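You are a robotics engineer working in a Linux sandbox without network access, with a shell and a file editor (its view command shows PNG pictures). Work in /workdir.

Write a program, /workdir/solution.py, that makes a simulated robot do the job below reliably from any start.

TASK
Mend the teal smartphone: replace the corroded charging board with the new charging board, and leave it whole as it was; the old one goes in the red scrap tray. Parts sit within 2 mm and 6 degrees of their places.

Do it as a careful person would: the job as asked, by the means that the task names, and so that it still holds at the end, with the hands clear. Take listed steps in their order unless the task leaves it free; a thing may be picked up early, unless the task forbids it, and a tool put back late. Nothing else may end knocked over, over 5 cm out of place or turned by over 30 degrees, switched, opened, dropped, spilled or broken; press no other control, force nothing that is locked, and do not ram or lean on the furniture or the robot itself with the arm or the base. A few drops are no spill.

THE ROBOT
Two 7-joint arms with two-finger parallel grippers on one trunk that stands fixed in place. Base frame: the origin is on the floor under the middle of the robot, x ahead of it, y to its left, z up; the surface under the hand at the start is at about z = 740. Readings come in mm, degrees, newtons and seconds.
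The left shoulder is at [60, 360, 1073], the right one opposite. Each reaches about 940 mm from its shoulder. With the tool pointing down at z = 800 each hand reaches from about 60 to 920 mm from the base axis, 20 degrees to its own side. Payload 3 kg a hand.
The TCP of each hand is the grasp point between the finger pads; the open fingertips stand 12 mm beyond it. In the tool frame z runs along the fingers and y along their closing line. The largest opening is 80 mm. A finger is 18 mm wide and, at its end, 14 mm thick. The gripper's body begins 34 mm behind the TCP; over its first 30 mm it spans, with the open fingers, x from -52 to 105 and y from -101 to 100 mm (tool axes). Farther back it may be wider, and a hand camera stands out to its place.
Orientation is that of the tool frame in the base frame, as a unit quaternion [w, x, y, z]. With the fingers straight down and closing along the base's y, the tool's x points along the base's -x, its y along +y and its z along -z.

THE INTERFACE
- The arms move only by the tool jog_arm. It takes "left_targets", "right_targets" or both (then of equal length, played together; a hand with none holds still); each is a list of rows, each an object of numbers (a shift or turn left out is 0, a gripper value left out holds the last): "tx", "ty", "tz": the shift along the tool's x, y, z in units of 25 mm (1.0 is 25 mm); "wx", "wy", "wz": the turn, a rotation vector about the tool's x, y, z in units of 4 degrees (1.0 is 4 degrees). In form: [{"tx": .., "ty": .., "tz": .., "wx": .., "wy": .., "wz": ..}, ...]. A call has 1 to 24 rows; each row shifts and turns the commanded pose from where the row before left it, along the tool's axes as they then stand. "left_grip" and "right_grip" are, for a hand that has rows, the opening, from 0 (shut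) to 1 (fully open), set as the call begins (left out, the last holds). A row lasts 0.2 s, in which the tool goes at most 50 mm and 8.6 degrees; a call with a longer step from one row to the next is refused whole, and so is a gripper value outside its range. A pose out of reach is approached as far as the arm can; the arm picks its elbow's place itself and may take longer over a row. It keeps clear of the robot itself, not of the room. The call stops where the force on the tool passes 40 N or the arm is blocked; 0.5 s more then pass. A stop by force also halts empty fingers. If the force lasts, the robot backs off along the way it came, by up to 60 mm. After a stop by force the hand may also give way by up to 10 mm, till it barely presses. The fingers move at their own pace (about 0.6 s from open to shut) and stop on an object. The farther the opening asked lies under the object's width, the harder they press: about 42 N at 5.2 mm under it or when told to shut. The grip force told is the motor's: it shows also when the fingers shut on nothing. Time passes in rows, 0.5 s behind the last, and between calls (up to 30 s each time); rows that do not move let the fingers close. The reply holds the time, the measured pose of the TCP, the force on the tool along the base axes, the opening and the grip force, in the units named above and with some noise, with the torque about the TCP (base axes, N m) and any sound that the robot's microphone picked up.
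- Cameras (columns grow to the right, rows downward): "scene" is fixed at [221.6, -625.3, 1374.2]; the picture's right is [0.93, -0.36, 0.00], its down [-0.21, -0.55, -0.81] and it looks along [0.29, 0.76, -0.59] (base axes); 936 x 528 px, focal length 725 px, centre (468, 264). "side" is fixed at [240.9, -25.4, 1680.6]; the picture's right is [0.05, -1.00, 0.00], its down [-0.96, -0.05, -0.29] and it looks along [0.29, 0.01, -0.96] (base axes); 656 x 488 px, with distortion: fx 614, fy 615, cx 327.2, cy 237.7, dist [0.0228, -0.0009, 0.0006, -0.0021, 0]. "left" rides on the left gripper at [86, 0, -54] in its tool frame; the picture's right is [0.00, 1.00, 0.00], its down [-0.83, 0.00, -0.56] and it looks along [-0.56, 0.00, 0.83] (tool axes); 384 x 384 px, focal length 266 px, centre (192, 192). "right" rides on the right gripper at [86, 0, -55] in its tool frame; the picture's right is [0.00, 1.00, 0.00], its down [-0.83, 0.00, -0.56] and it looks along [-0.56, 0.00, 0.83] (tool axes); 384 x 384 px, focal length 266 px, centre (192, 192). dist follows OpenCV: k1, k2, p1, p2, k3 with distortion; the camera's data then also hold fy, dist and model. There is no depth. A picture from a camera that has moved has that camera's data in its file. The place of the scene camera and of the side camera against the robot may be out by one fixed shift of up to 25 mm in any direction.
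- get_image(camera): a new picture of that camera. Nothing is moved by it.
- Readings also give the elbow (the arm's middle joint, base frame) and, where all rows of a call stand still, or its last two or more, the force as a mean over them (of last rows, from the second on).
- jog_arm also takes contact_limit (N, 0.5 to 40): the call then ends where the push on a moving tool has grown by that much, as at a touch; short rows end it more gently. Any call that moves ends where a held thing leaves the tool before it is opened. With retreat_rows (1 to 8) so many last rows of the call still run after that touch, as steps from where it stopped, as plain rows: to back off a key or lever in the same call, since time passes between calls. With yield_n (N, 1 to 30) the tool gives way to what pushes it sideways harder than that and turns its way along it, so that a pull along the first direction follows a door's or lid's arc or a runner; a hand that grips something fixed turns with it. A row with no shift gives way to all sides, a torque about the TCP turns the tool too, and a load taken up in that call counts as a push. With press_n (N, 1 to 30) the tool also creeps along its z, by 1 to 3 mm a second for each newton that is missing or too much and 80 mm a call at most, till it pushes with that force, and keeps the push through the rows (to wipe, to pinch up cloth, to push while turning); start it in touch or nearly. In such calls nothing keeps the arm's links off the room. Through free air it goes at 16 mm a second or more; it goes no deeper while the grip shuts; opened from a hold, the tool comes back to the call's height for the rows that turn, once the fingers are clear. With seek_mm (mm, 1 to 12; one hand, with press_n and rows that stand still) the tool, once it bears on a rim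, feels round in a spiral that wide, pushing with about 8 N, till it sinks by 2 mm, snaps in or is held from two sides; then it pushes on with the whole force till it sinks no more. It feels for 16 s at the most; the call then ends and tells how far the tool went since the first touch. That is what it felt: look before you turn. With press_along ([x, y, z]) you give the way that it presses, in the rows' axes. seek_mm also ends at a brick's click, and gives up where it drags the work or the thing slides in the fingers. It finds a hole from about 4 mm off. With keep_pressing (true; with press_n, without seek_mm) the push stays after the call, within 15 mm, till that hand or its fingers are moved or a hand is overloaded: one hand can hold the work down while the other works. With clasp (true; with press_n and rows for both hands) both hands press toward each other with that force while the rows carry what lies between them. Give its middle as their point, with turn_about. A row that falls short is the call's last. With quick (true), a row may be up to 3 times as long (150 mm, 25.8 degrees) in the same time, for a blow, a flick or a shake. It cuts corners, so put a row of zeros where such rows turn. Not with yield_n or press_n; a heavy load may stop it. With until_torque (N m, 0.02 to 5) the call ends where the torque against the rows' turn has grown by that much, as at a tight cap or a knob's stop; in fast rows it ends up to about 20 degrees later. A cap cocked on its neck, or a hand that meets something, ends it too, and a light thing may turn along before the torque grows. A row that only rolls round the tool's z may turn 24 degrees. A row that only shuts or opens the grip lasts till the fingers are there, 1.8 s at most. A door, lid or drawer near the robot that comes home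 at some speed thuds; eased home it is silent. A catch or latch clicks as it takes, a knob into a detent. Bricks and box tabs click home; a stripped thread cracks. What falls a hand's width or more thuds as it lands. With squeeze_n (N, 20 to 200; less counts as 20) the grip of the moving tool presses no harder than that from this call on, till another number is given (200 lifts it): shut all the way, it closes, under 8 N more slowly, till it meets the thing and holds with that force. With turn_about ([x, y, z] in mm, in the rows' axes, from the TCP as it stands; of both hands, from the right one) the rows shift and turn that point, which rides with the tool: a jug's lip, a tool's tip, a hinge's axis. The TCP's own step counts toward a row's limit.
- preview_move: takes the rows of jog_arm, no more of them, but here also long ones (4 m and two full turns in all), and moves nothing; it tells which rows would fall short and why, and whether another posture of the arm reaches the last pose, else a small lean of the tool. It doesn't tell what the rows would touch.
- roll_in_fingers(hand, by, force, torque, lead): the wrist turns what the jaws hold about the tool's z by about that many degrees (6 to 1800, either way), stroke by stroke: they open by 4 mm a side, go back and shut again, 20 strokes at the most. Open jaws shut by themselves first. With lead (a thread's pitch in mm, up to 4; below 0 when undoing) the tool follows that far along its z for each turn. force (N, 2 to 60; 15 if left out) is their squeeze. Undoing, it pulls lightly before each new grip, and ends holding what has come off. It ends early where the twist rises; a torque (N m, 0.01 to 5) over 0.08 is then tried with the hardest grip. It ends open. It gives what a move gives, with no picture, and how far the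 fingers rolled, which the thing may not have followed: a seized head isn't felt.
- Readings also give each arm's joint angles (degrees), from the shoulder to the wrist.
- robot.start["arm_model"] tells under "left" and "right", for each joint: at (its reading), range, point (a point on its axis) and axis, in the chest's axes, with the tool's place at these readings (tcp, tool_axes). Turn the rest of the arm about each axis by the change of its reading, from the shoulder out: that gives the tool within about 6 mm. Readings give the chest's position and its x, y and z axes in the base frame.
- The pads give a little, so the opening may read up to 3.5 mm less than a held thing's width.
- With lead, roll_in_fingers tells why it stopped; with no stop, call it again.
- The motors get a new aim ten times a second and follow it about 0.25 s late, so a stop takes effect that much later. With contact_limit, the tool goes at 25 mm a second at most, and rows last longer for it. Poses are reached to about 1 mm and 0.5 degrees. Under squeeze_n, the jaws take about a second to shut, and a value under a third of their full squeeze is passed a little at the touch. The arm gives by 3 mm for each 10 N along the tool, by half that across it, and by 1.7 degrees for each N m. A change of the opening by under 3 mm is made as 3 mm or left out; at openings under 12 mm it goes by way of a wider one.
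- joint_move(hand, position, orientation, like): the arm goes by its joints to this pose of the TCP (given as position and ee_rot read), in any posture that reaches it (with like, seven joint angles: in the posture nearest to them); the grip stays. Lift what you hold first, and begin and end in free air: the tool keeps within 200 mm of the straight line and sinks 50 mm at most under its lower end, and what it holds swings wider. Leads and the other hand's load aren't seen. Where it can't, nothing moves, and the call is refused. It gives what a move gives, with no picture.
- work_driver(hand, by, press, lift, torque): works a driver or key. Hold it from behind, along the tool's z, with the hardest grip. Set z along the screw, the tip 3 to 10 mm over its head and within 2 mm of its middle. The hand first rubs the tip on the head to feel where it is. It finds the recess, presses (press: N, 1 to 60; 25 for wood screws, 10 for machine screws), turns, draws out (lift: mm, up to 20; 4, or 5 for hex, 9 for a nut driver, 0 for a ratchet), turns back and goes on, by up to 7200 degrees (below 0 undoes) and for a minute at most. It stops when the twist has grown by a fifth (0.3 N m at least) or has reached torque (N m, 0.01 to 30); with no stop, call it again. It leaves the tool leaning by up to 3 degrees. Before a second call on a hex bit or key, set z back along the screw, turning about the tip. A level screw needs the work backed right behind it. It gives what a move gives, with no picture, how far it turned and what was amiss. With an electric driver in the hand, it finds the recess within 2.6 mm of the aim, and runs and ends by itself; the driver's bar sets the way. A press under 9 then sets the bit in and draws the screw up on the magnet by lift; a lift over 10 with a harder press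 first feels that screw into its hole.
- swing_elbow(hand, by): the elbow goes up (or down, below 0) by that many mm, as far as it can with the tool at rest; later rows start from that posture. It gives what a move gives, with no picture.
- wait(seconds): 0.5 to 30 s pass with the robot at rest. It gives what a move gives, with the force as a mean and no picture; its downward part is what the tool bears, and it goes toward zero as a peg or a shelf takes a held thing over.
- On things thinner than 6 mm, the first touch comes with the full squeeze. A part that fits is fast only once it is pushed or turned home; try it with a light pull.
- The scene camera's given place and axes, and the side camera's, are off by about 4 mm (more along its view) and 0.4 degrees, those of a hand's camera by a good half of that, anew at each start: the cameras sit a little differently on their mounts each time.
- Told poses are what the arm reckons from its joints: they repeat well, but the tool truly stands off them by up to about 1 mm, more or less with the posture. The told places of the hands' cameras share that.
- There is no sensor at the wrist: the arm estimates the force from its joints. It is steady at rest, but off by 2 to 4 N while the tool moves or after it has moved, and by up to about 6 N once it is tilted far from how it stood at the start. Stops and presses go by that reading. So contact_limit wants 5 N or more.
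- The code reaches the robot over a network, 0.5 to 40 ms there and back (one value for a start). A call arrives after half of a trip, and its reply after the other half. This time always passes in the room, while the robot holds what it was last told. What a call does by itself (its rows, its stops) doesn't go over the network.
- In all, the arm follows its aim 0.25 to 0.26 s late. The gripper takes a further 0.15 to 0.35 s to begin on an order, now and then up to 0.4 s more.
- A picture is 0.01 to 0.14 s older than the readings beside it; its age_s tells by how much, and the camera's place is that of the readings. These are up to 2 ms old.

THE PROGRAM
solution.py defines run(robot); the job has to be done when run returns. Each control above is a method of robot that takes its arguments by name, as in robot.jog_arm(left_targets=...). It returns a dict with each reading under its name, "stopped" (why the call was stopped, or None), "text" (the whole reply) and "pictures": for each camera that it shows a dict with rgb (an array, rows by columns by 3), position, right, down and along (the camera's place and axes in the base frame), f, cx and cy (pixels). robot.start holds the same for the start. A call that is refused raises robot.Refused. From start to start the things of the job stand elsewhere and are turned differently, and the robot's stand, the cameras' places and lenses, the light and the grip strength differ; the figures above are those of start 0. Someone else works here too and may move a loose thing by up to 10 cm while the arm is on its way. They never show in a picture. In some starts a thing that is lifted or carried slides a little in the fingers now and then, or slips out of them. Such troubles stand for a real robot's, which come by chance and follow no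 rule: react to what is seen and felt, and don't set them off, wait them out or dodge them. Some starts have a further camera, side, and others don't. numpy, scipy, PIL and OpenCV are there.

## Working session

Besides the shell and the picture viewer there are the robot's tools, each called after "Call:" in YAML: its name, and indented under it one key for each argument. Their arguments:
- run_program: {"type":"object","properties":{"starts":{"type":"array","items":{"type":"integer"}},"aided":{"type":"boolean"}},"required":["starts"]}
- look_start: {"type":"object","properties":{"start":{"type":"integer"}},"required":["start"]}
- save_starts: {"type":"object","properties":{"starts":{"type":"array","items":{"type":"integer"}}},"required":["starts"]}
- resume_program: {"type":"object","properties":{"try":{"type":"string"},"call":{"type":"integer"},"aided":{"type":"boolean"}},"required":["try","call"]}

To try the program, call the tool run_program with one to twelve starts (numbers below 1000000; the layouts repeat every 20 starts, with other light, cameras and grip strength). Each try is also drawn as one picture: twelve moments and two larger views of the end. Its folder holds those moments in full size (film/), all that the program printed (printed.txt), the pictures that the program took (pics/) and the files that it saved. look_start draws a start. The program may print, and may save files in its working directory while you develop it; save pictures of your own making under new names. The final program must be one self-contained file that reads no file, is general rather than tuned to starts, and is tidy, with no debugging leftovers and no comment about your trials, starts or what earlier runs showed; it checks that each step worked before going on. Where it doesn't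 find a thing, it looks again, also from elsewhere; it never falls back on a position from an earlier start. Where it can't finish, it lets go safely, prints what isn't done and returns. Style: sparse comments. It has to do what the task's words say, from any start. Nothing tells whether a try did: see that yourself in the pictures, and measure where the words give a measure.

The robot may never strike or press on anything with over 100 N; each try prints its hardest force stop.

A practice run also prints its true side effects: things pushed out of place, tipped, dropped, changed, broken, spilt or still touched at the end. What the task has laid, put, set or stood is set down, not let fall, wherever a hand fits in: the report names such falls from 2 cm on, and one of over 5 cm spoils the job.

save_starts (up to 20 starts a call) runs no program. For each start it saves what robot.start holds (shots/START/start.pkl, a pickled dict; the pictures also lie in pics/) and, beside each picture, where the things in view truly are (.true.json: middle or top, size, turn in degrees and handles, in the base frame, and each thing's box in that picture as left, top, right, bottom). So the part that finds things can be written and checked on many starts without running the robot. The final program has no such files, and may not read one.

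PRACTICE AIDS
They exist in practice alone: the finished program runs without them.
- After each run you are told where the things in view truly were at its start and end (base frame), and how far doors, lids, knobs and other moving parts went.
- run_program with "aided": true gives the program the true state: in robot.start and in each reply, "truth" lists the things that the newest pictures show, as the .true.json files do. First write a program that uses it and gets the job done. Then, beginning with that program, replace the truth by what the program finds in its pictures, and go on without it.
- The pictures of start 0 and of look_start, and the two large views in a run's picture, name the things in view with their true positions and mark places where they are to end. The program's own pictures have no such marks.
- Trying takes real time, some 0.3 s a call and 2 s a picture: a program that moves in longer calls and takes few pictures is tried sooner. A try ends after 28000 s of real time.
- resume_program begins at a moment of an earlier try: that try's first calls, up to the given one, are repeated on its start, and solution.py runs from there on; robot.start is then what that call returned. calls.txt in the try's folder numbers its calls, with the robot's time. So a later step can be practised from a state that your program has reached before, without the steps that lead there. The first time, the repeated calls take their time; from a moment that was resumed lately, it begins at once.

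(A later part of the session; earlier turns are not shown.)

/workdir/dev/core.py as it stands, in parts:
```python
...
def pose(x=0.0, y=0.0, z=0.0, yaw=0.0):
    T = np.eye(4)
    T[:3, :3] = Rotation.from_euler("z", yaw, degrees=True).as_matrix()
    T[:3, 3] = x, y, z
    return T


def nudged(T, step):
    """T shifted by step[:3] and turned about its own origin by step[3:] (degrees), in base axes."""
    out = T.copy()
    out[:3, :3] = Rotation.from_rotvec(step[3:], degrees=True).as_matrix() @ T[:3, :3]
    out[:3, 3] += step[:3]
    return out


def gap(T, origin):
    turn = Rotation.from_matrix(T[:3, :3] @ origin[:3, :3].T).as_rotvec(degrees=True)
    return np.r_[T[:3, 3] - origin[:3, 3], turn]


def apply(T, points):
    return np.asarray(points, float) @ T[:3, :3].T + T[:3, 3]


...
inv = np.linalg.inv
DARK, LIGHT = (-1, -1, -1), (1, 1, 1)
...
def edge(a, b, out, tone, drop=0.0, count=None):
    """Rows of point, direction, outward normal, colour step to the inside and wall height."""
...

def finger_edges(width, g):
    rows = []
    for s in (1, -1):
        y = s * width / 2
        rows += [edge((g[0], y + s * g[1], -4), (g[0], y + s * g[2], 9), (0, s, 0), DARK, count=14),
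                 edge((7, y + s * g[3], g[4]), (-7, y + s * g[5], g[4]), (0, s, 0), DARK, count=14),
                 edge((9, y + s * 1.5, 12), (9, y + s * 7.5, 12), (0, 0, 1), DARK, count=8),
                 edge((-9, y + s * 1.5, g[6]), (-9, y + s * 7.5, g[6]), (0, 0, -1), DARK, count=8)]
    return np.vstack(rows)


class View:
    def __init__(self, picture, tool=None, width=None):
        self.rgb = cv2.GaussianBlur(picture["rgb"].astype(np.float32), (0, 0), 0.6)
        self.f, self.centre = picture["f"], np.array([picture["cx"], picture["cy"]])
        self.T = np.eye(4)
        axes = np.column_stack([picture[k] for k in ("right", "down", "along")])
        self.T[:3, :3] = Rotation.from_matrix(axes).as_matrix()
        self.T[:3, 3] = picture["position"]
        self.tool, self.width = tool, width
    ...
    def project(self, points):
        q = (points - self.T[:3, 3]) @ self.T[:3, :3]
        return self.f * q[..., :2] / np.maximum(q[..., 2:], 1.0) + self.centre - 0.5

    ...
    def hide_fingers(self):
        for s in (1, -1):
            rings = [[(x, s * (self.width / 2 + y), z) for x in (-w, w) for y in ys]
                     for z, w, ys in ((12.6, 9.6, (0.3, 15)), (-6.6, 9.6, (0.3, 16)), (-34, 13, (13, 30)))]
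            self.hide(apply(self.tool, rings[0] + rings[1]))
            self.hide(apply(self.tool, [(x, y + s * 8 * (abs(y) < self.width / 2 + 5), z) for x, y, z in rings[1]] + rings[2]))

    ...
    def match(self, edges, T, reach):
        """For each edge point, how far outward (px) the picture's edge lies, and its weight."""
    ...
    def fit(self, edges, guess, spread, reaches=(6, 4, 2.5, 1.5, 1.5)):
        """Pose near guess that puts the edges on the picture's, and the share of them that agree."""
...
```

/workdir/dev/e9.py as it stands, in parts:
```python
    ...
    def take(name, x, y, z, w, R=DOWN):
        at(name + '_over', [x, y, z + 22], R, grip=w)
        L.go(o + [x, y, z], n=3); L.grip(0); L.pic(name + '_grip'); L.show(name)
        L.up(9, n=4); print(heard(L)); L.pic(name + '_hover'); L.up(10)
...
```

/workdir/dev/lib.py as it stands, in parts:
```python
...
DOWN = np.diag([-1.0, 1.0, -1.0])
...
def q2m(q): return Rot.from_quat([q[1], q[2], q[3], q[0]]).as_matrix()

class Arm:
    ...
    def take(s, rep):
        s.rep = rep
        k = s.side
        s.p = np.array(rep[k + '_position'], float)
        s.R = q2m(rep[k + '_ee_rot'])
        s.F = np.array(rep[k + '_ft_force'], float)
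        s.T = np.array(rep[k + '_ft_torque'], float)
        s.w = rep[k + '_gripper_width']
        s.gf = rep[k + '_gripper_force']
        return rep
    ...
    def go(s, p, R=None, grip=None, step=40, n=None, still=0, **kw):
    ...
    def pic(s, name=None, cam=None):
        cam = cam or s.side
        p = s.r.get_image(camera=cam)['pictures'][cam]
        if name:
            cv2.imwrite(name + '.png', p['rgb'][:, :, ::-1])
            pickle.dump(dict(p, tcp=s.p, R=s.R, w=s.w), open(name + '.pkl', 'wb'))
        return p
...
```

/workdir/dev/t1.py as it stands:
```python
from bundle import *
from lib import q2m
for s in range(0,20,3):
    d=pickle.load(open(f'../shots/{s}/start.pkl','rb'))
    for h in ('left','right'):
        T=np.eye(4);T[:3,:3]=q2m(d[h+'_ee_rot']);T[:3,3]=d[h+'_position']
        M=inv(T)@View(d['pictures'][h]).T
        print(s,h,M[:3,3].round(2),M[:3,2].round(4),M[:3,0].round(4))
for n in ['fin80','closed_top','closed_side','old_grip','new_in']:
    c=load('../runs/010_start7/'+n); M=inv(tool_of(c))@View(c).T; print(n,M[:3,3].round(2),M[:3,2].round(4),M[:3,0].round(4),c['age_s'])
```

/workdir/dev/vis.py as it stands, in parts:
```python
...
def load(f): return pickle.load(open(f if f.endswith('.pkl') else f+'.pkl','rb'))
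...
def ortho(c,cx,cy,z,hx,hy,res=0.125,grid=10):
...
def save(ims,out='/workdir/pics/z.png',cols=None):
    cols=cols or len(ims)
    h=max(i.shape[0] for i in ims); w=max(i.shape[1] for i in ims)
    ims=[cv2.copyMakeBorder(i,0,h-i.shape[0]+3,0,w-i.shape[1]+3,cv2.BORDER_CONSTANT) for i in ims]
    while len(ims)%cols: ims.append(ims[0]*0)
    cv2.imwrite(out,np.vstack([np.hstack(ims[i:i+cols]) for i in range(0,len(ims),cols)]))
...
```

View /workdir/pics/z.png

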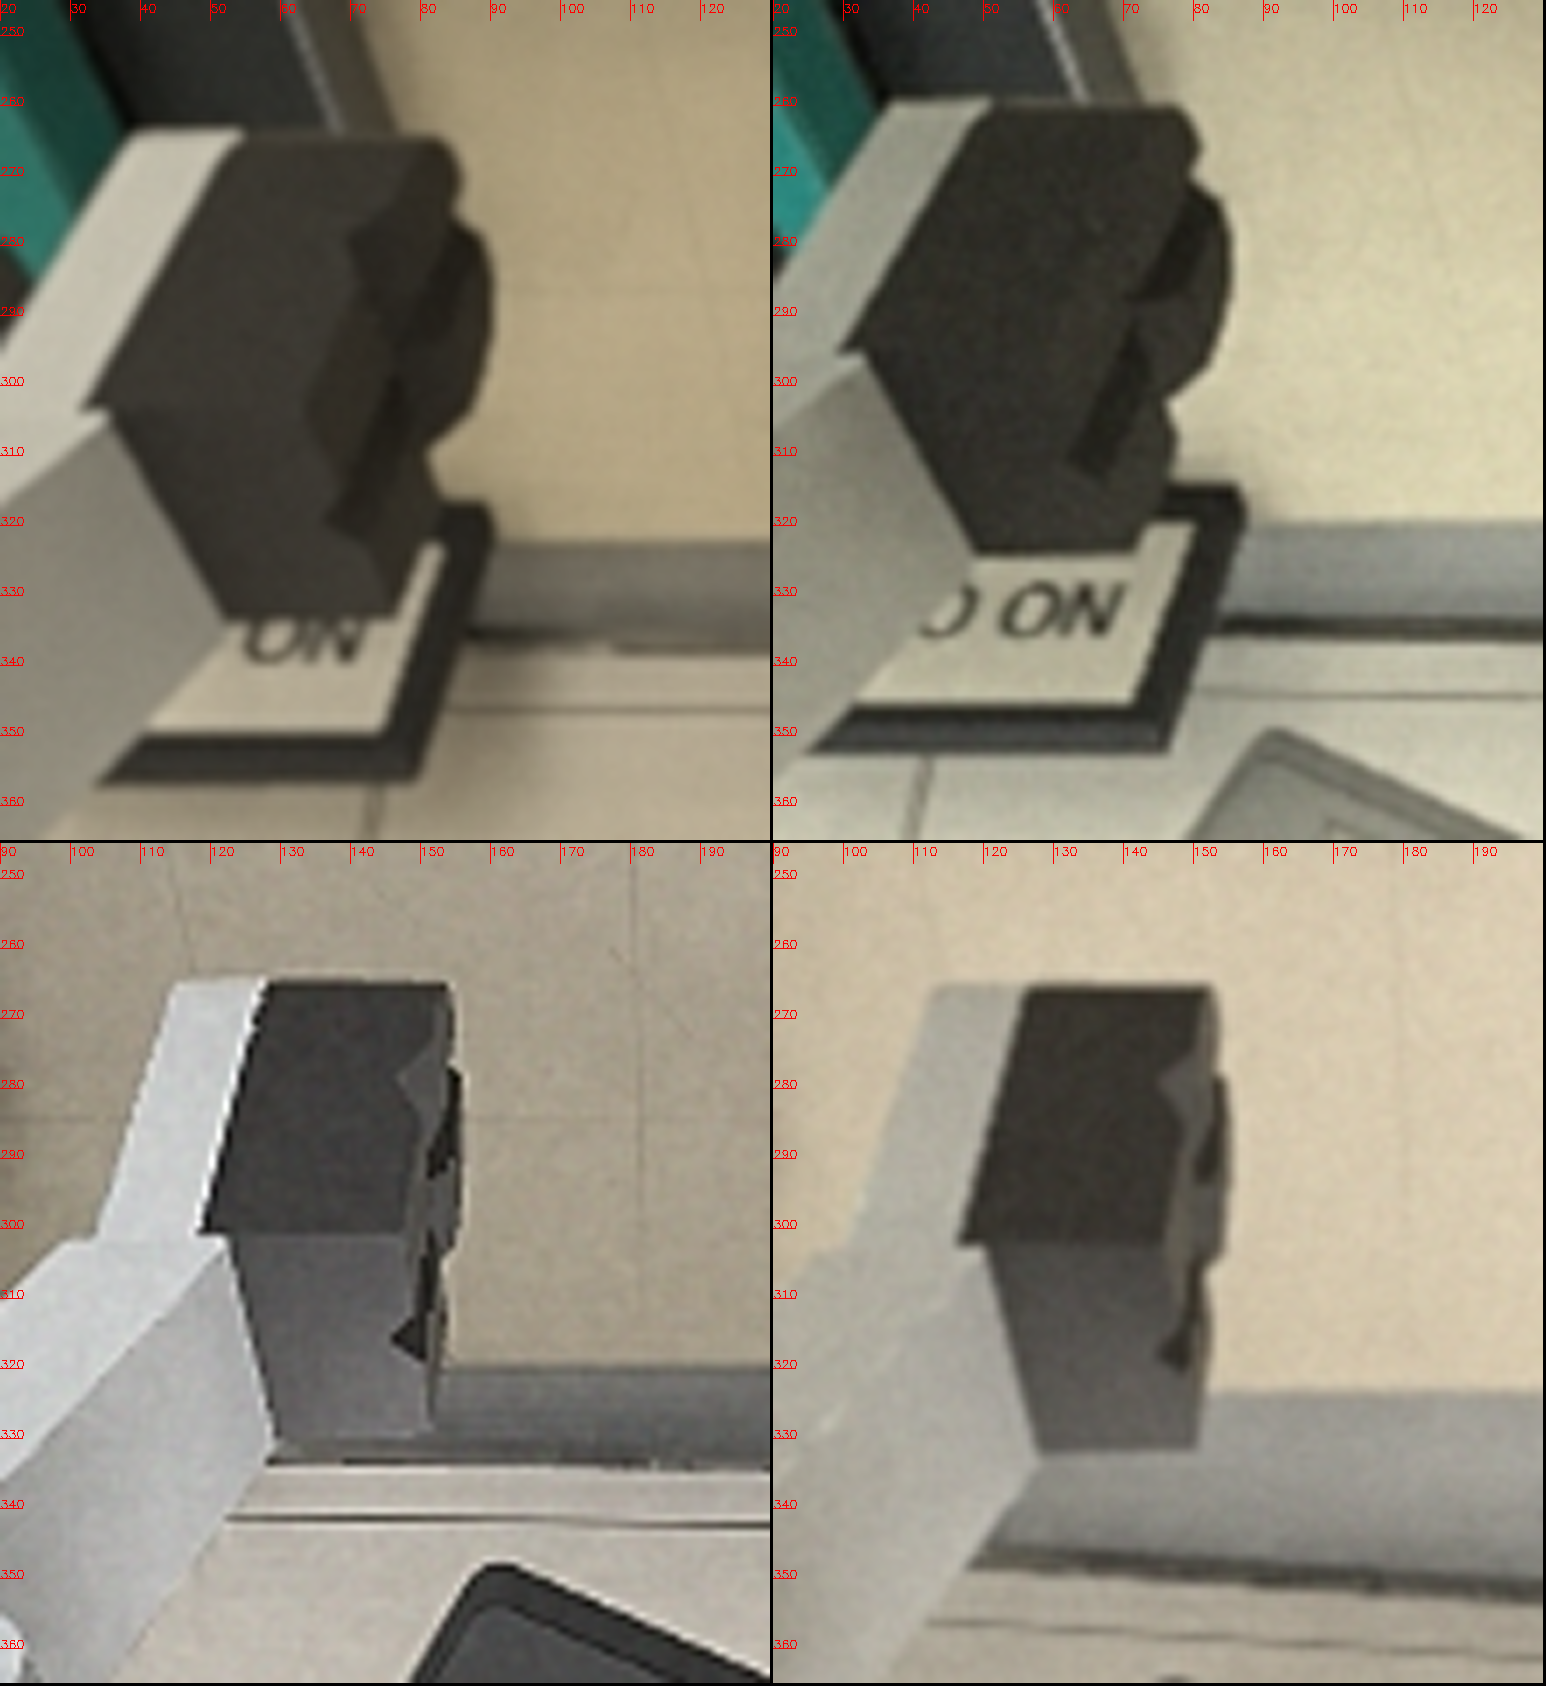

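```bash
cd /workdir/dev; cat > t3.py <<'E'
from bundle import *
from lib import q2m
def fe(width,g):
    rows=[]
    for s in (1,-1):
        y=s*width/2
        rows+=[edge((9,y+s*g[0],-1.5),(9,y+s*g[1],10.5),(0,s,0),DARK,count=14),
               edge((6,y+s*g[2],g[4]),(-7,y+s*g[3],g[4]),(0,s,0),DARK,count=14),
               edge((9,y+s*1.5,g[5]),(9,y+s*8,g[5]),(0,0,1),DARK,count=10),
               edge((-9,y+s*1.5,g[4]),(-9,y+s*7,g[4]),(0,0,-1),DARK,count=5)]
    return np.vstack(rows)
g=np.array([9.4,9.4,8.3,8.3,-3,12.])
pics=[]
for s in range(20):
    d=pickle.load(open(f'../shots/{s}/start.pkl','rb'))
    for h in ('left','right'):
        T=np.eye(4);T[:3,:3]=q2m(d[h+'_ee_rot']);T[:3,3]=d[h+'_position']
        pics.append((View(d['pictures'][h]),T))
for it in range(3):
    data=[]
    for k,(v,tool) in enumerate(pics):
        e=fe(80,g); best=None
        for dx in (-3,0,3):
          for dy in (-3,0,3):
            for dz in (-3,0,3):
                if it and (dx or dy or dz): continue
                T,sc=v.fit(e,(tool@pose(dx,dy,dz) if not it else v.best),[3,3,3,.2,.2,.2],(6,4,2.5,1.5,1.5))
                if best is None or sc>best[1]: best=T,sc
        T,sc=best; v.best=T
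        p,uv,nn,off,w,seen=v.match(e,T,1.5)
        data.append((k,v,tool,uv+nn*off[:,None],nn,w,gap(inv(tool)@T,np.eye(4))))
        if it==2: print(k,data[-1][-1].round(2),round(sc,2))
    def res(x):
        out=[]; e=fe(80,x[:6])[:,:3]
        for k,v,tool,m,nn,w,_ in data:
            T=tool@nudged(np.eye(4),x[6+6*k:12+6*k])
            uv=v.project(apply(T,e))
            out.append(((m-uv)*nn).sum(1)*w)
        out.append((x[6:].reshape(-1,6)/[2,2,2,.2,.2,.2]).ravel()*.5)
        return np.concatenate(out)
    s=least_squares(res,np.r_[g,np.concatenate([d[-1] for d in data])],loss='linear',max_nfev=4); g=s.x[:6]; print(g.round(2),np.std(s.fun).round(3))
X=s.x[6:].reshape(-1,6); print(X.mean(0).round(2),X.std(0).round(2))
E
python3 t3.py
```

```text
[ 9.19  9.1   8.43  8.48 -4.36 10.29] 0.224
[ 9.24  9.01  8.45  8.5  -4.35 10.29] 0.227
0 [ 0.19 -0.05 -0.19  0.13 -0.02 -0.15] 0.92
1 [-0.15  1.97 -1.   -0.25 -0.03  0.15] 0.91
2 [ 0.99 -0.85 -2.55 -0.07 -0.01 -0.03] 0.91
3 [-0.26 -0.02  1.79 -0.02  0.01 -0.04] 1.0
4 [-0.93  0.06 -0.8  -0.25  0.01  0.08] 0.93
5 [ 1.37 -1.29 -1.66 -0.15 -0.    0.08] 0.94
6 [ 3.74  0.81 -2.74 -0.03  0.04 -0.01] 1.0
7 [-0.88 -2.79  1.01 -0.02 -0.04  0.05] 0.88
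8 [ 0.26 -3.49  2.61  0.04  0.03 -0.05] 0.99
9 [ 0.61 -3.5  -0.59 -0.16 -0.03  0.2 ] 0.99
10 [-1.79  4.54  0.41 -0.15 -0.    0.03] 1.0
11 [-2.78 -0.63  2.33  0.1   0.05 -0.06] 0.93
12 [ 1.06 -2.46 -0.65  0.01 -0.    0.05] 0.99
13 [-1.26  0.93 -1.96 -0.02 -0.02  0.01] 1.0
14 [-0.83 -0.13  1.69 -0.14  0.   -0.  ] 0.92
15 [-1.53  2.14 -0.11 -0.19 -0.01  0.1 ] 0.87
16 [-2.27 -0.75  1.38  0.26  0.01 -0.23] 0.76
17 [-0.96  2.19 -0.2  -0.17  0.01  0.08] 0.93
18 [ 1.53  1.92 -0.39  0.02  0.02 -0.08] 0.94
19 [-0.36  0.85 -0.64  0.13 -0.02 -0.16] 1.0
20 [-2.65 -1.45  0.21  0.14  0.01 -0.12] 0.93
21 [-1.06 -0.97  3.9   0.08 -0.   -0.07] 0.99
22 [-2.58  1.89  3.9  -0.21  0.02  0.08] 0.84
23 [-2.68 -1.88 -1.84 -0.06 -0.01  0.02] 0.9
24 [ 1.32  0.07 -2.36  0.15  0.02 -0.06] 0.99
25 [ 1.3  -0.35 -2.11 -0.02  0.02 -0.04] 0.97
26 [ 0.96  0.49 -0.54 -0.11  0.03  0.04] 0.83
27 [-0.44  0.13  0.79 -0.04 -0.01  0.02] 0.93
28 [ 1.68 -1.41 -0.86 -0.2  -0.01  0.08] 0.93
29 [ 0.01  1.16  2.46 -0.27  0.02  0.19] 0.92
30 [ 0.19  1.89  1.43 -0.18 -0.    0.07] 0.94
31 [-0.79  0.27 -0.19 -0.35  0.    0.2 ] 0.98
32 [-0.57  0.99  3.07 -0.18  0.01  0.17] 1.0
33 [-0.06 -1.35 -0.19 -0.04 -0.02  0.09] 0.99
34 [ 1.48 -1.3  -3.48 -0.16  0.02 -0.02] 0.99
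35 [ 1.8  -0.01 -2.07 -0.1  -0.01  0.02] 0.91
36 [-0.57  0.32  2.51 -0.22  0.02  0.13] 1.0
37 [ 0.39  0.24 -2.69 -0.26 -0.04  0.13] 1.0
38 [ 3.35  0.79 -2.12 -0.06  0.02 -0.06] 0.9
39 [-0.45 -1.29  2.1  -0.03  0.02  0.04] 0.93
[ 9.24  9.    8.45  8.5  -4.36 10.29] 0.232
[-0.09 -0.07 -0.01 -0.1   0.   -0.01] [1.51 1.62 1.91 0.14 0.07 0.13]
```

```bash
cd /workdir/dev; python3 - <<'E'
from vis import *
c=load('../runs/010_start7/old_grip'); print({k:v for k,v in c.items() if k!='rgb'})
d=pickle.load(open('../shots/3/start.pkl','rb')); print(d.keys()); print({k:v for k,v in d['pictures']['left'].items() if k!='rgb'}); print({k:v for k,v in d['pictures']['scene'].items() if k!='rgb'})
E
python3 t1.py; head -40 ../runs/010_start7/calls.txt; ls ../shots/3 ../shots/3/pics; cat ../shots/3/pics/000_scene.true.json | head -80
```

```text
{'position': array([529.1, 224.8, 832.7]), 'right': array([ 1.    , -0.004 ,  0.0027]), 'down': array([-0.0049, -0.8273,  0.5619]), 'along': array([-1.000e-04, -5.619e-01, -8.273e-01]), 'f': 265.5, 'cx': 192.0, 'cy': 192.0, 'age_s': 0.029, 'tcp': array([529.4, 139.2, 778.3]), 'R': array([[ 2.82884300e-03,  9.99991998e-01,  2.82884300e-03],
       [ 9.99995999e-01, -2.82884300e-03, -4.00119236e-06],
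       [ 4.00119236e-06,  2.82884300e-03, -9.99995999e-01]]), 'w': 12.7}
dict_keys(['stopped', 'text', 't', 'left_position', 'left_ee_rot', 'left_ft_force', 'left_ft_torque', 'left_gripper_width', 'left_gripper_force', 'left_joint angles', 'left_elbow', 'right_position', 'right_ee_rot', 'right_ft_force', 'right_ft_torque', 'right_gripper_width', 'right_gripper_force', 'right_joint angles', 'right_elbow', 'chest position', 'chest axes', 'pictures', 'arm_model'])
{'position': array([ 361.1,  274.1, 1051. ]), 'right': array([-0.0022,  1.    ,  0.0017]), 'down': array([8.275e-01, 8.000e-04, 5.615e-01]), 'along': array([ 0.5615,  0.0027, -0.8275]), 'f': 265.5, 'cx': 192.0, 'cy': 192.0, 'age_s': 0.043}
{'position': array([ 990.3,  267.1, 1560.8]), 'right': array([-0.5112,  0.8595,  0.    ]), 'down': array([ 0.7219,  0.4294, -0.5427]), 'along': array([-0.4664, -0.2774, -0.8399]), 'f': 546.9, 'cx': 468.0, 'cy': 264.0, 'age_s': 0.022}
0 left [ 85.5    0.27 -54.4 ] [-5.635e-01  6.000e-04  8.261e-01] [ 9.e-04  1.e+00 -1.e-04]
0 right [ 8.54e+01  7.00e-02 -5.42e+01] [-0.563  -0.      0.8265] [6.e-04 1.e+00 4.e-04]
3 left [ 85.2   -0.33 -54.6 ] [-0.5615  0.0015  0.8275] [ 2.0e-04  1.0e+00 -1.7e-03]
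3 right [ 85.7   0.1 -54.3] [-0.5621  0.0021  0.8271] [ 0.001   1.     -0.0019]
6 left [ 85.4  -0.7 -54.5] [-5.629e-01  2.000e-04  8.265e-01] [ 2.e-04  1.e+00 -2.e-04]
6 right [ 85.5   0.1 -54.4] [-5.628e-01 -4.000e-04  8.266e-01] [-5.e-04  1.e+00  1.e-04]
9 left [ 86.    0.1 -54.9] [-5.619e-01 -4.000e-04  8.272e-01] [-1.3e-03  1.0e+00 -4.0e-04]
9 right [ 8.572e+01  3.000e-02 -5.436e+01] [-0.5634  0.      0.8262] [-5.e-04  1.e+00 -4.e-04]
12 left [ 8.60e+01 -6.00e-02 -5.48e+01] [-0.562  -0.0017  0.8271] [3.0e-04 1.0e+00 2.3e-03]
12 right [ 85.8  -0.2 -54. ] [-0.5627 -0.0017  0.8266] [-0.001   1.      0.0014]
15 left [ 85.5  -0.7 -54.8] [-5.618e-01 -6.000e-04  8.273e-01] [-4.e-04  1.e+00  5.e-04]
15 right [ 85.3   0.  -54.5] [-0.561  -0.002   0.8278] [-0.0015  1.      0.0014]
18 left [ 85.     0.24 -54.7 ] [-5.631e-01  2.000e-04  8.264e-01] [-1.1e-03  1.0e+00 -9.0e-04]
18 right [ 85.6    0.27 -54.2 ] [-5.623e-01  2.000e-04  8.269e-01] [-0.001  1.    -0.001]
fin80 [ 86.51  -0.53 -54.63] [-5.624e-01  6.000e-04  8.269e-01] [-3.e-04  1.e+00 -1.e-03] 0.038
closed_top [ 86.17  -0.16 -54.28] [-5.619e-01 -2.000e-04  8.272e-01] [-9.e-04  1.e+00 -4.e-04] 0.045
closed_side [ 85.07  -0.56 -54.67] [-0.5613 -0.0012  0.8276] [-2.0e-04  1.0e+00  1.3e-03] 0.044
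old_grip [ 85.6   -0.39 -54.4 ] [-5.619e-01 -8.000e-04  8.272e-01] [-1.2e-03  1.0e+00  1.0e-04] 0.029
new_in [ 85.5  -0.3 -54.6] [-0.5617 -0.0019  0.8274] [-3.0e-04  1.0e+00  2.1e-03] 0.043
1 2.4 s jog_arm
2 3.3 s jog_arm
3 5.2 s jog_arm
4 5.2 s get_image
5 7.0 s jog_arm
6 7.0 s get_image
7 8.3 s jog_arm
8 8.3 s get_image
9 9.9 s jog_arm
10 9.9 s get_image
11 13.0 s jog_arm
12 13.0 s get_image
13 16.0 s jog_arm
14 16.0 s get_image
15 17.1 s jog_arm
16 18.8 s jog_arm
17 18.8 s get_image
18 20.1 s jog_arm
19 20.1 s get_image
20 20.9 s jog_arm
21 22.9 s jog_arm
22 23.0 s get_image
23 24.5 s jog_arm
24 26.2 s jog_arm
25 27.3 s jog_arm
26 28.1 s jog_arm
27 28.1 s get_image
28 28.8 s jog_arm
29 30.3 s jog_arm
30 30.4 s get_image
31 32.0 s jog_arm
32 32.1 s get_image
33 33.2 s jog_arm
34 35.0 s jog_arm
35 35.0 s get_image
36 36.4 s jog_arm
37 36.4 s get_image
38 37.1 s jog_arm
39 38.9 s jog_arm
40 38.9 s get_image
../shots/3:
pics
start.pkl

../shots/3/pics:
000_left.json
000_left.png
000_left.true.json
000_right.json
000_right.png
000_right.true.json
000_scene.json
000_scene.png
000_scene.true.json
000_side.json
000_side.png
000_side.true.json
{"time_s": 0.0, "things": [{"name": "new charging board", "centre": [580.0, -45.0, 755.0], "size": [46.0, 15.0, 4.0], "yaw": -90.0, "tilt": 0, "foot_top_z": [753.0, 757.0], "box": [416, 266, 442, 284]}, {"name": "teal housing", "centre": [630.0, 90.0, 768.0], "size": [60.0, 124.0, 9.0], "yaw": -90.0, "tilt": 0, "foot_top_z": [764.0, 773.0], "box": [448, 292, 516, 369]}, {"name": "mend scrap", "top": [601.0, -140.0, 750.0], "size": [94.0, 70.0], "yaw": -109.0}, {"name": "red scrap tray", "centre": [601.0, -140.0, 756.0], "size": [100.0, 76.0, 20.0], "yaw": -109.0, "tilt": 0, "foot_top_z": [746.0, 766.0], "box": [344, 229, 410, 290]}, {"name":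 "cream job board", "centre": [600.0, 90.0, 759.0], "size": [680.0, 320.0, 38.0], "yaw": -90.0, "tilt": 0, "foot_top_z": [740.0, 778.0], "box": [270, 180, 722, 528]}, {"name": "clamped smartphone", "centre": [630.0, 90.0, 758.0], "size": [92.0, 166.0, 24.0], "yaw": -90.0, "tilt": 0, "foot_top_z": [746.0, 770.0], "box": [432, 284, 530, 390]}]}
```

```bash
cd /workdir/dev; cat > e10.py <<'E'

def run(robot):
    L = Arm(robot, 'left')
    np.set_printoptions(suppress=True)
    def rep(tag):
        r = robot.get_image(camera='left'); c = r['pictures']['left']
        has = 'left_position' in r
        p = np.array(r['left_position']) if has else L.p
        print(tag, has, r.get('t'), 'jog', L.p, 'img', p, 'cam', c['position'], 'd', (c['position'] - p).round(2), c['along'], r.get('left_ee_rot'), r.get('left_gripper_width'))
    for i in range(4): rep('still')
    L.go([500, 100, 850], DOWN)
    for i in range(4): rep('moved')
    for i in range(3): L.take(robot.wait(seconds=1)); rep('wait')
    for i in range(8): L.go(L.cp + [0.25, 0, 0]); rep('x+.25')
    for i in range(8): L.go(L.cp + [-0.25, 0, 0]); rep('x-.25')
    for i in range(6): L.go(L.cp + [0, 0.25, 0]); rep('y+.25')
    for i in range(6): L.go(L.cp + [0, 0, -1.5]); rep('z-1.5')
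E
bash mk.sh e10.py; cat mk.sh
```

```text
#!/bin/bash
cat /workdir/dev/lib.py "$@" > /workdir/solution.py
```

Call:
run_program:
  starts: [0]
  aided: true

```text
start 0: the program ran to its end; ended at 27 s after 71 calls; force stops 0; side effects: none; picture: runs/011_start0/film.png
truly, at the start (base frame, mm): new charging board middle [480.0, -95.0, 755.0], turned -90.0 degrees; teal housing middle [530.0, 40.0, 768.0], turned -90.0 degrees; mend scrap top [555.0, -205.0, 750.0], turned -90.0 degrees; red scrap tray middle [555.0, -205.0, 756.0], turned -90.0 degrees; clamped smartphone middle [530.0, 40.0, 758.0], turned -90.0 degrees; cream job board middle [500.0, 40.0, 759.0], turned -90.0 degrees; smartphone leaflet middle [813.0, 42.0, 873.0], turned -96.0 degrees
truly, at the end (base frame, mm): new charging board middle [480.0, -95.0, 755.0], turned -90.0 degrees; teal housing middle [530.0, 40.0, 768.0], turned -90.0 degrees; mend scrap top [555.0, -205.0, 750.0], turned -90.0 degrees; clamped smartphone middle [530.0, 40.0, 758.0], turned -90.0 degrees; cream job board middle [500.0, 40.0, 759.0], turned -90.0 degrees; red scrap tray middle [555.0, -205.0, 756.0], turned -90.0 degrees; smartphone leaflet middle [813.0, 42.0, 873.0], turned -96.0 degrees

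x-.25 False None jog [501.1 100.3 850. ] img [501.1 100.3 850. ] cam [415.9 100.4 904.6] d [-85.2   0.1  54.6] [ 0.5634  0.0013 -0.8262] None None
x-.25 False None jog [500.8  99.2 850.1] img [500.8  99.2 850.1] cam [415.7  99.4 904.7] d [-85.1   0.2  54.6] [ 0.5631  0.0014 -0.8263] None None
x-.25 False None jog [500.8  99.3 850. ] img [500.8  99.3 850. ] cam [415.7  99.5 904.6] d [-85.1   0.2  54.6] [ 0.5631  0.0013 -0.8264] None None
x-.25 False None jog [500.   99.8 850. ] img [500.   99.8 850. ] cam [414.7  99.8 904.6] d [-85.3   0.   54.6] [ 0.5635  0.0009 -0.8261] None None
x-.25 False None jog [499.9  99.8 849.9] img [499.9  99.8 849.9] cam [414.7  99.8 904.6] d [-85.2   0.   54.7] [ 0.5632  0.001  -0.8262] None None
y+.25 False None jog [499.9  99.8 849.9] img [499.9  99.8 849.9] cam [414.7  99.8 904.5] d [-85.2   0.   54.6] [ 0.5632  0.001  -0.8263] None None
y+.25 False None jog [499.9  99.8 849.9] img [499.9  99.8 849.9] cam [414.6  99.8 904.6] d [-85.3   0.   54.7] [ 0.5632  0.001  -0.8262] None None
y+.25 False None jog [500.2 100.6 850. ] img [500.2 100.6 850. ] cam [414.9 100.9 904.7] d [-85.3   0.3  54.7] [ 0.5631  0.0008 -0.8264] None None
y+.25 False None jog [500.2 100.6 850.1] img [500.2 100.6 850.1] cam [414.9 100.9 904.8] d [-85.3   0.3  54.7] [ 0.5632  0.0009 -0.8263] None None
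y+.25 False None jog [500.2 100.6 850. ] img [500.2 100.6 850. ] cam [414.9 100.9 904.8] d [-85.3   0.3  54.8] [ 0.5631  0.0009 -0.8263] None None
y+.25 False None jog [500.2 100.6 850. ] img [500.2 100.6 850. ] cam [414.9 100.9 904.8] d [-85.3   0.3  54.8] [ 0.5631  0.0009 -0.8263] None None
z-1.5 False None jog [500.3 100.5 848.5] img [500.3 100.5 848.5] cam [414.9 100.8 903.1] d [-85.4   0.3  54.6] [ 0.5633  0.0011 -0.8263] None None
z-1.5 False None jog [500.2 100.6 847. ] img [500.2 100.6 847. ] cam [415.  100.7 901.7] d [-85.2   0.1  54.7] [ 0.5634  0.0013 -0.8262] None None
z-1.5 False None jog [500.1 100.5 844.8] img [500.1 100.5 844.8] cam [415.  100.9 899.6] d [-85.1   0.4  54.8] [ 0.5633  0.0013 -0.8262] None None
z-1.5 False None jog [500.2 100.7 844. ] img [500.2 100.7 844. ] cam [414.9 100.6 898.7] d [-85.3  -0.1  54.7] [ 0.5635  0.0012 -0.8262] None None
z-1.5 False None jog [500.3 100.5 842.4] img [500.3 100.5 842.4] cam [415.4 100.8 897.1] d [-84.9   0.3  54.7] [ 0.5634  0.0013 -0.8262] None None
z-1.5 False None jog [500.3 100.5 841. ] img [500.3 100.5 841. ] cam [415.  100.8 895.7] d [-85.3   0.3  54.7] [ 0.5636  0.0013 -0.826 ] None None
```

```bash
cd /workdir; head -24 runs/011_start0/printed.txt
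```

```text
still False None jog [ 528.1  164.6 1069.4] img [ 528.1  164.6 1069.4] cam [ 442.7  164.6 1123.8] d [-85.4   0.   54.4] [ 0.5633  0.0019 -0.8262] None None
still False None jog [ 528.1  164.6 1069.4] img [ 528.1  164.6 1069.4] cam [ 442.7  164.5 1123.9] d [-85.4  -0.1  54.5] [ 0.5633  0.0019 -0.8262] None None
still False None jog [ 528.1  164.6 1069.4] img [ 528.1  164.6 1069.4] cam [ 442.7  164.5 1123.9] d [-85.4  -0.1  54.5] [ 0.5634  0.0019 -0.8262] None None
still False None jog [ 528.1  164.6 1069.4] img [ 528.1  164.6 1069.4] cam [ 442.7  164.5 1123.9] d [-85.4  -0.1  54.5] [ 0.5634  0.0019 -0.8262] None None
moved False None jog [499.9  99.4 850.1] img [499.9  99.4 850.1] cam [414.7  99.5 904.9] d [-85.2   0.1  54.8] [ 0.5634  0.0022 -0.8262] None None
moved False None jog [499.9  99.4 850.1] img [499.9  99.4 850.1] cam [414.7  99.5 905. ] d [-85.2   0.1  54.9] [ 0.5634  0.0022 -0.8263] None None
moved False None jog [499.9  99.4 850.1] img [499.9  99.4 850.1] cam [414.7  99.5 905. ] d [-85.2   0.1  54.9] [ 0.5633  0.0021 -0.8263] None None
moved False None jog [499.9  99.4 850.1] img [499.9  99.4 850.1] cam [414.7  99.5 904.9] d [-85.2   0.1  54.8] [ 0.5633  0.002  -0.8263] None None
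wait False None jog [499.8  99.5 850.1] img [499.8  99.5 850.1] cam [414.6  99.7 904.9] d [-85.2   0.2  54.8] [ 0.5633  0.0013 -0.8263] None None
wait False None jog [499.8  99.5 850.1] img [499.8  99.5 850.1] cam [414.6  99.7 904.9] d [-85.2   0.2  54.8] [ 0.5632  0.0013 -0.8264] None None
wait False None jog [499.8  99.5 850.1] img [499.8  99.5 850.1] cam [414.6  99.7 904.9] d [-85.2   0.2  54.8] [ 0.5632  0.0013 -0.8263] None None
x+.25 False None jog [499.8  99.5 850.1] img [499.8  99.5 850.1] cam [414.6  99.7 904.9] d [-85.2   0.2  54.8] [ 0.5632  0.0013 -0.8263] None None
x+.25 False None jog [499.8  99.5 850.1] img [499.8  99.5 850.1] cam [414.6  99.7 904.9] d [-85.2   0.2  54.8] [ 0.5632  0.0013 -0.8263] None None
x+.25 False None jog [500.8  99.3 850.1] img [500.8  99.3 850.1] cam [415.3  99.5 904.5] d [-85.5   0.2  54.4] [ 0.5631  0.0012 -0.8263] None None
x+.25 False None jog [500.9  99.3 850.1] img [500.9  99.3 850.1] cam [415.4  99.5 904.6] d [-85.5   0.2  54.5] [ 0.5634  0.001  -0.8261] None None
x+.25 False None jog [500.9  99.3 850.2] img [500.9  99.3 850.2] cam [415.4  99.5 904.6] d [-85.5   0.2  54.4] [ 0.5634  0.001  -0.8261] None None
x+.25 False None jog [500.8  99.3 850.2] img [500.8  99.3 850.2] cam [415.4  99.5 904.6] d [-85.4   0.2  54.4] [ 0.5634  0.001  -0.8262] None None
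x+.25 False None jog [500.8  99.3 850.2] img [500.8  99.3 850.2] cam [415.4  99.5 904.6] d [-85.4   0.2  54.4] [ 0.5634  0.001  -0.8261] None None
x+.25 False None jog [502.1 100.  849.8] img [502.1 100.  849.8] cam [416.8 100.1 904.5] d [-85.3   0.1  54.7] [ 0.5631  0.0015 -0.8264] None None
x-.25 False None jog [502.1 100.  849.8] img [502.1 100.  849.8] cam [416.8 100.1 904.6] d [-85.3   0.1  54.8] [ 0.5633  0.0014 -0.8263] None None
x-.25 False None jog [501.1 100.3 850.1] img [501.1 100.3 850.1] cam [415.9 100.4 904.6] d [-85.2   0.1  54.5] [ 0.5637  0.0012 -0.826 ] None None
x-.25 False None jog [501.1 100.3 850.1] img [501.1 100.3 850.1] cam [415.9 100.4 904.6] d [-85.2   0.1  54.5] [ 0.5634  0.0013 -0.8262] None None
x-.25 False None jog [501.1 100.3 850. ] img [501.1 100.3 850. ] cam [415.9 100.4 904.6] d [-85.2   0.1  54.6] [ 0.5634  0.0013 -0.8262] None None
x-.25 False None jog [500.8  99.2 850.1] img [500.8  99.2 850.1] cam [415.7  99.4 904.7] d [-85.1   0.2  54.6] [ 0.5631  0.0014 -0.8263] None None
```

```bash
cd /workdir/dev; python3 - <<'E'
s=open('core.py').read()
a=s.index('def finger_edges'); b=s.index('class View')
s=s[:a]+'''def finger_edges(width):
    rows = []
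    for s in (1, -1):
        y = s * width / 2
        rows += [edge((9, y + s * 9.24, -1.5), (9, y + s * 9.05, 9), (0, s, 0), DARK, count=14),
                 edge((6, y + s * 8.45, -4.35), (-7, y + s * 8.5, -4.35), (0, s, 0), DARK, count=14),
                 edge((9, y + s * 1.5, 10.3), (9, y + s * 8, 10.3), (0, 0, 1), DARK, count=10),
                 edge((-9, y + s * 1.5, -4.35), (-9, y + s * 7, -4.35), (0, 0, -1), DARK, count=5)]
    return np.vstack(rows)


'''+s[b:]
open('core.py','w').write(s)
E
cat > data.py <<'E'
from bundle import *
MOUNT=np.eye(4); MOUNT[:3,:3]=Rotation.from_matrix(np.column_stack([[0,1,0],[-.827,0,-.5623],[-.5623,0,.827]])).as_matrix(); MOUNT[:3,3]=85.5,0,-54.5
CEN={0:(530,40),3:(630,90),4:(480,190),7:(580,140),13:(680,190)}
_cal={}
def cal(s):
    if s not in _cal:
        c=load(f'../runs/010_start{s}/fin80'); v=View(c); tool=v.T@inv(MOUNT)
        T,sc=max((v.fit(finger_edges(80),tool@pose(*d),[3,3,3,.2,.2,.2]) for d in [(a,b,0) for a in (-3,0,3) for b in (-3,0,3)]),key=lambda r:r[1])
        _cal[s]=inv(T)@v.T
    return _cal[s]
def get(s,n):
    c=load(f'../runs/010_start{s}/{n}'); v=View(c); v.tool=v.T@inv(MOUNT); v.T=v.tool@cal(s); v.width=c['w']; v.hide_fingers(); v.raw=c
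    return v
def asdict(v):
    return dict(v.raw,position=v.T[:3,3],right=v.T[:3,0],down=v.T[:3,1],along=v.T[:3,2])
if __name__=='__main__':
    from vis import ortho
    for s in CEN: print(s,gap(cal(s),MOUNT).round(2))
    ims=[]
    for s,n,z in ((7,'new_in',763),(3,'new_in',763),(7,'battery_over',763),(4,'battery_over',763)):
        ims.append(ortho(asdict(get(s,n)),CEN[s][0]-55,CEN[s][1],z,35,55,res=.125))
    save(ims,cols=2)
E
python3 data.py
```

```text
0 [-0.25  0.42  0.18 -0.12 -0.01  0.09]
3 [-4.01 -1.04  2.75 -0.05 -0.02  0.03]
4 [-0.43  3.48 -2.49 -0.02 -0.02  0.02]
7 [ 1.47 -0.33 -1.59  0.07 -0.01  0.  ]
13 [-0.78 -0.29  0.47  0.06 -0.01 -0.03]
```

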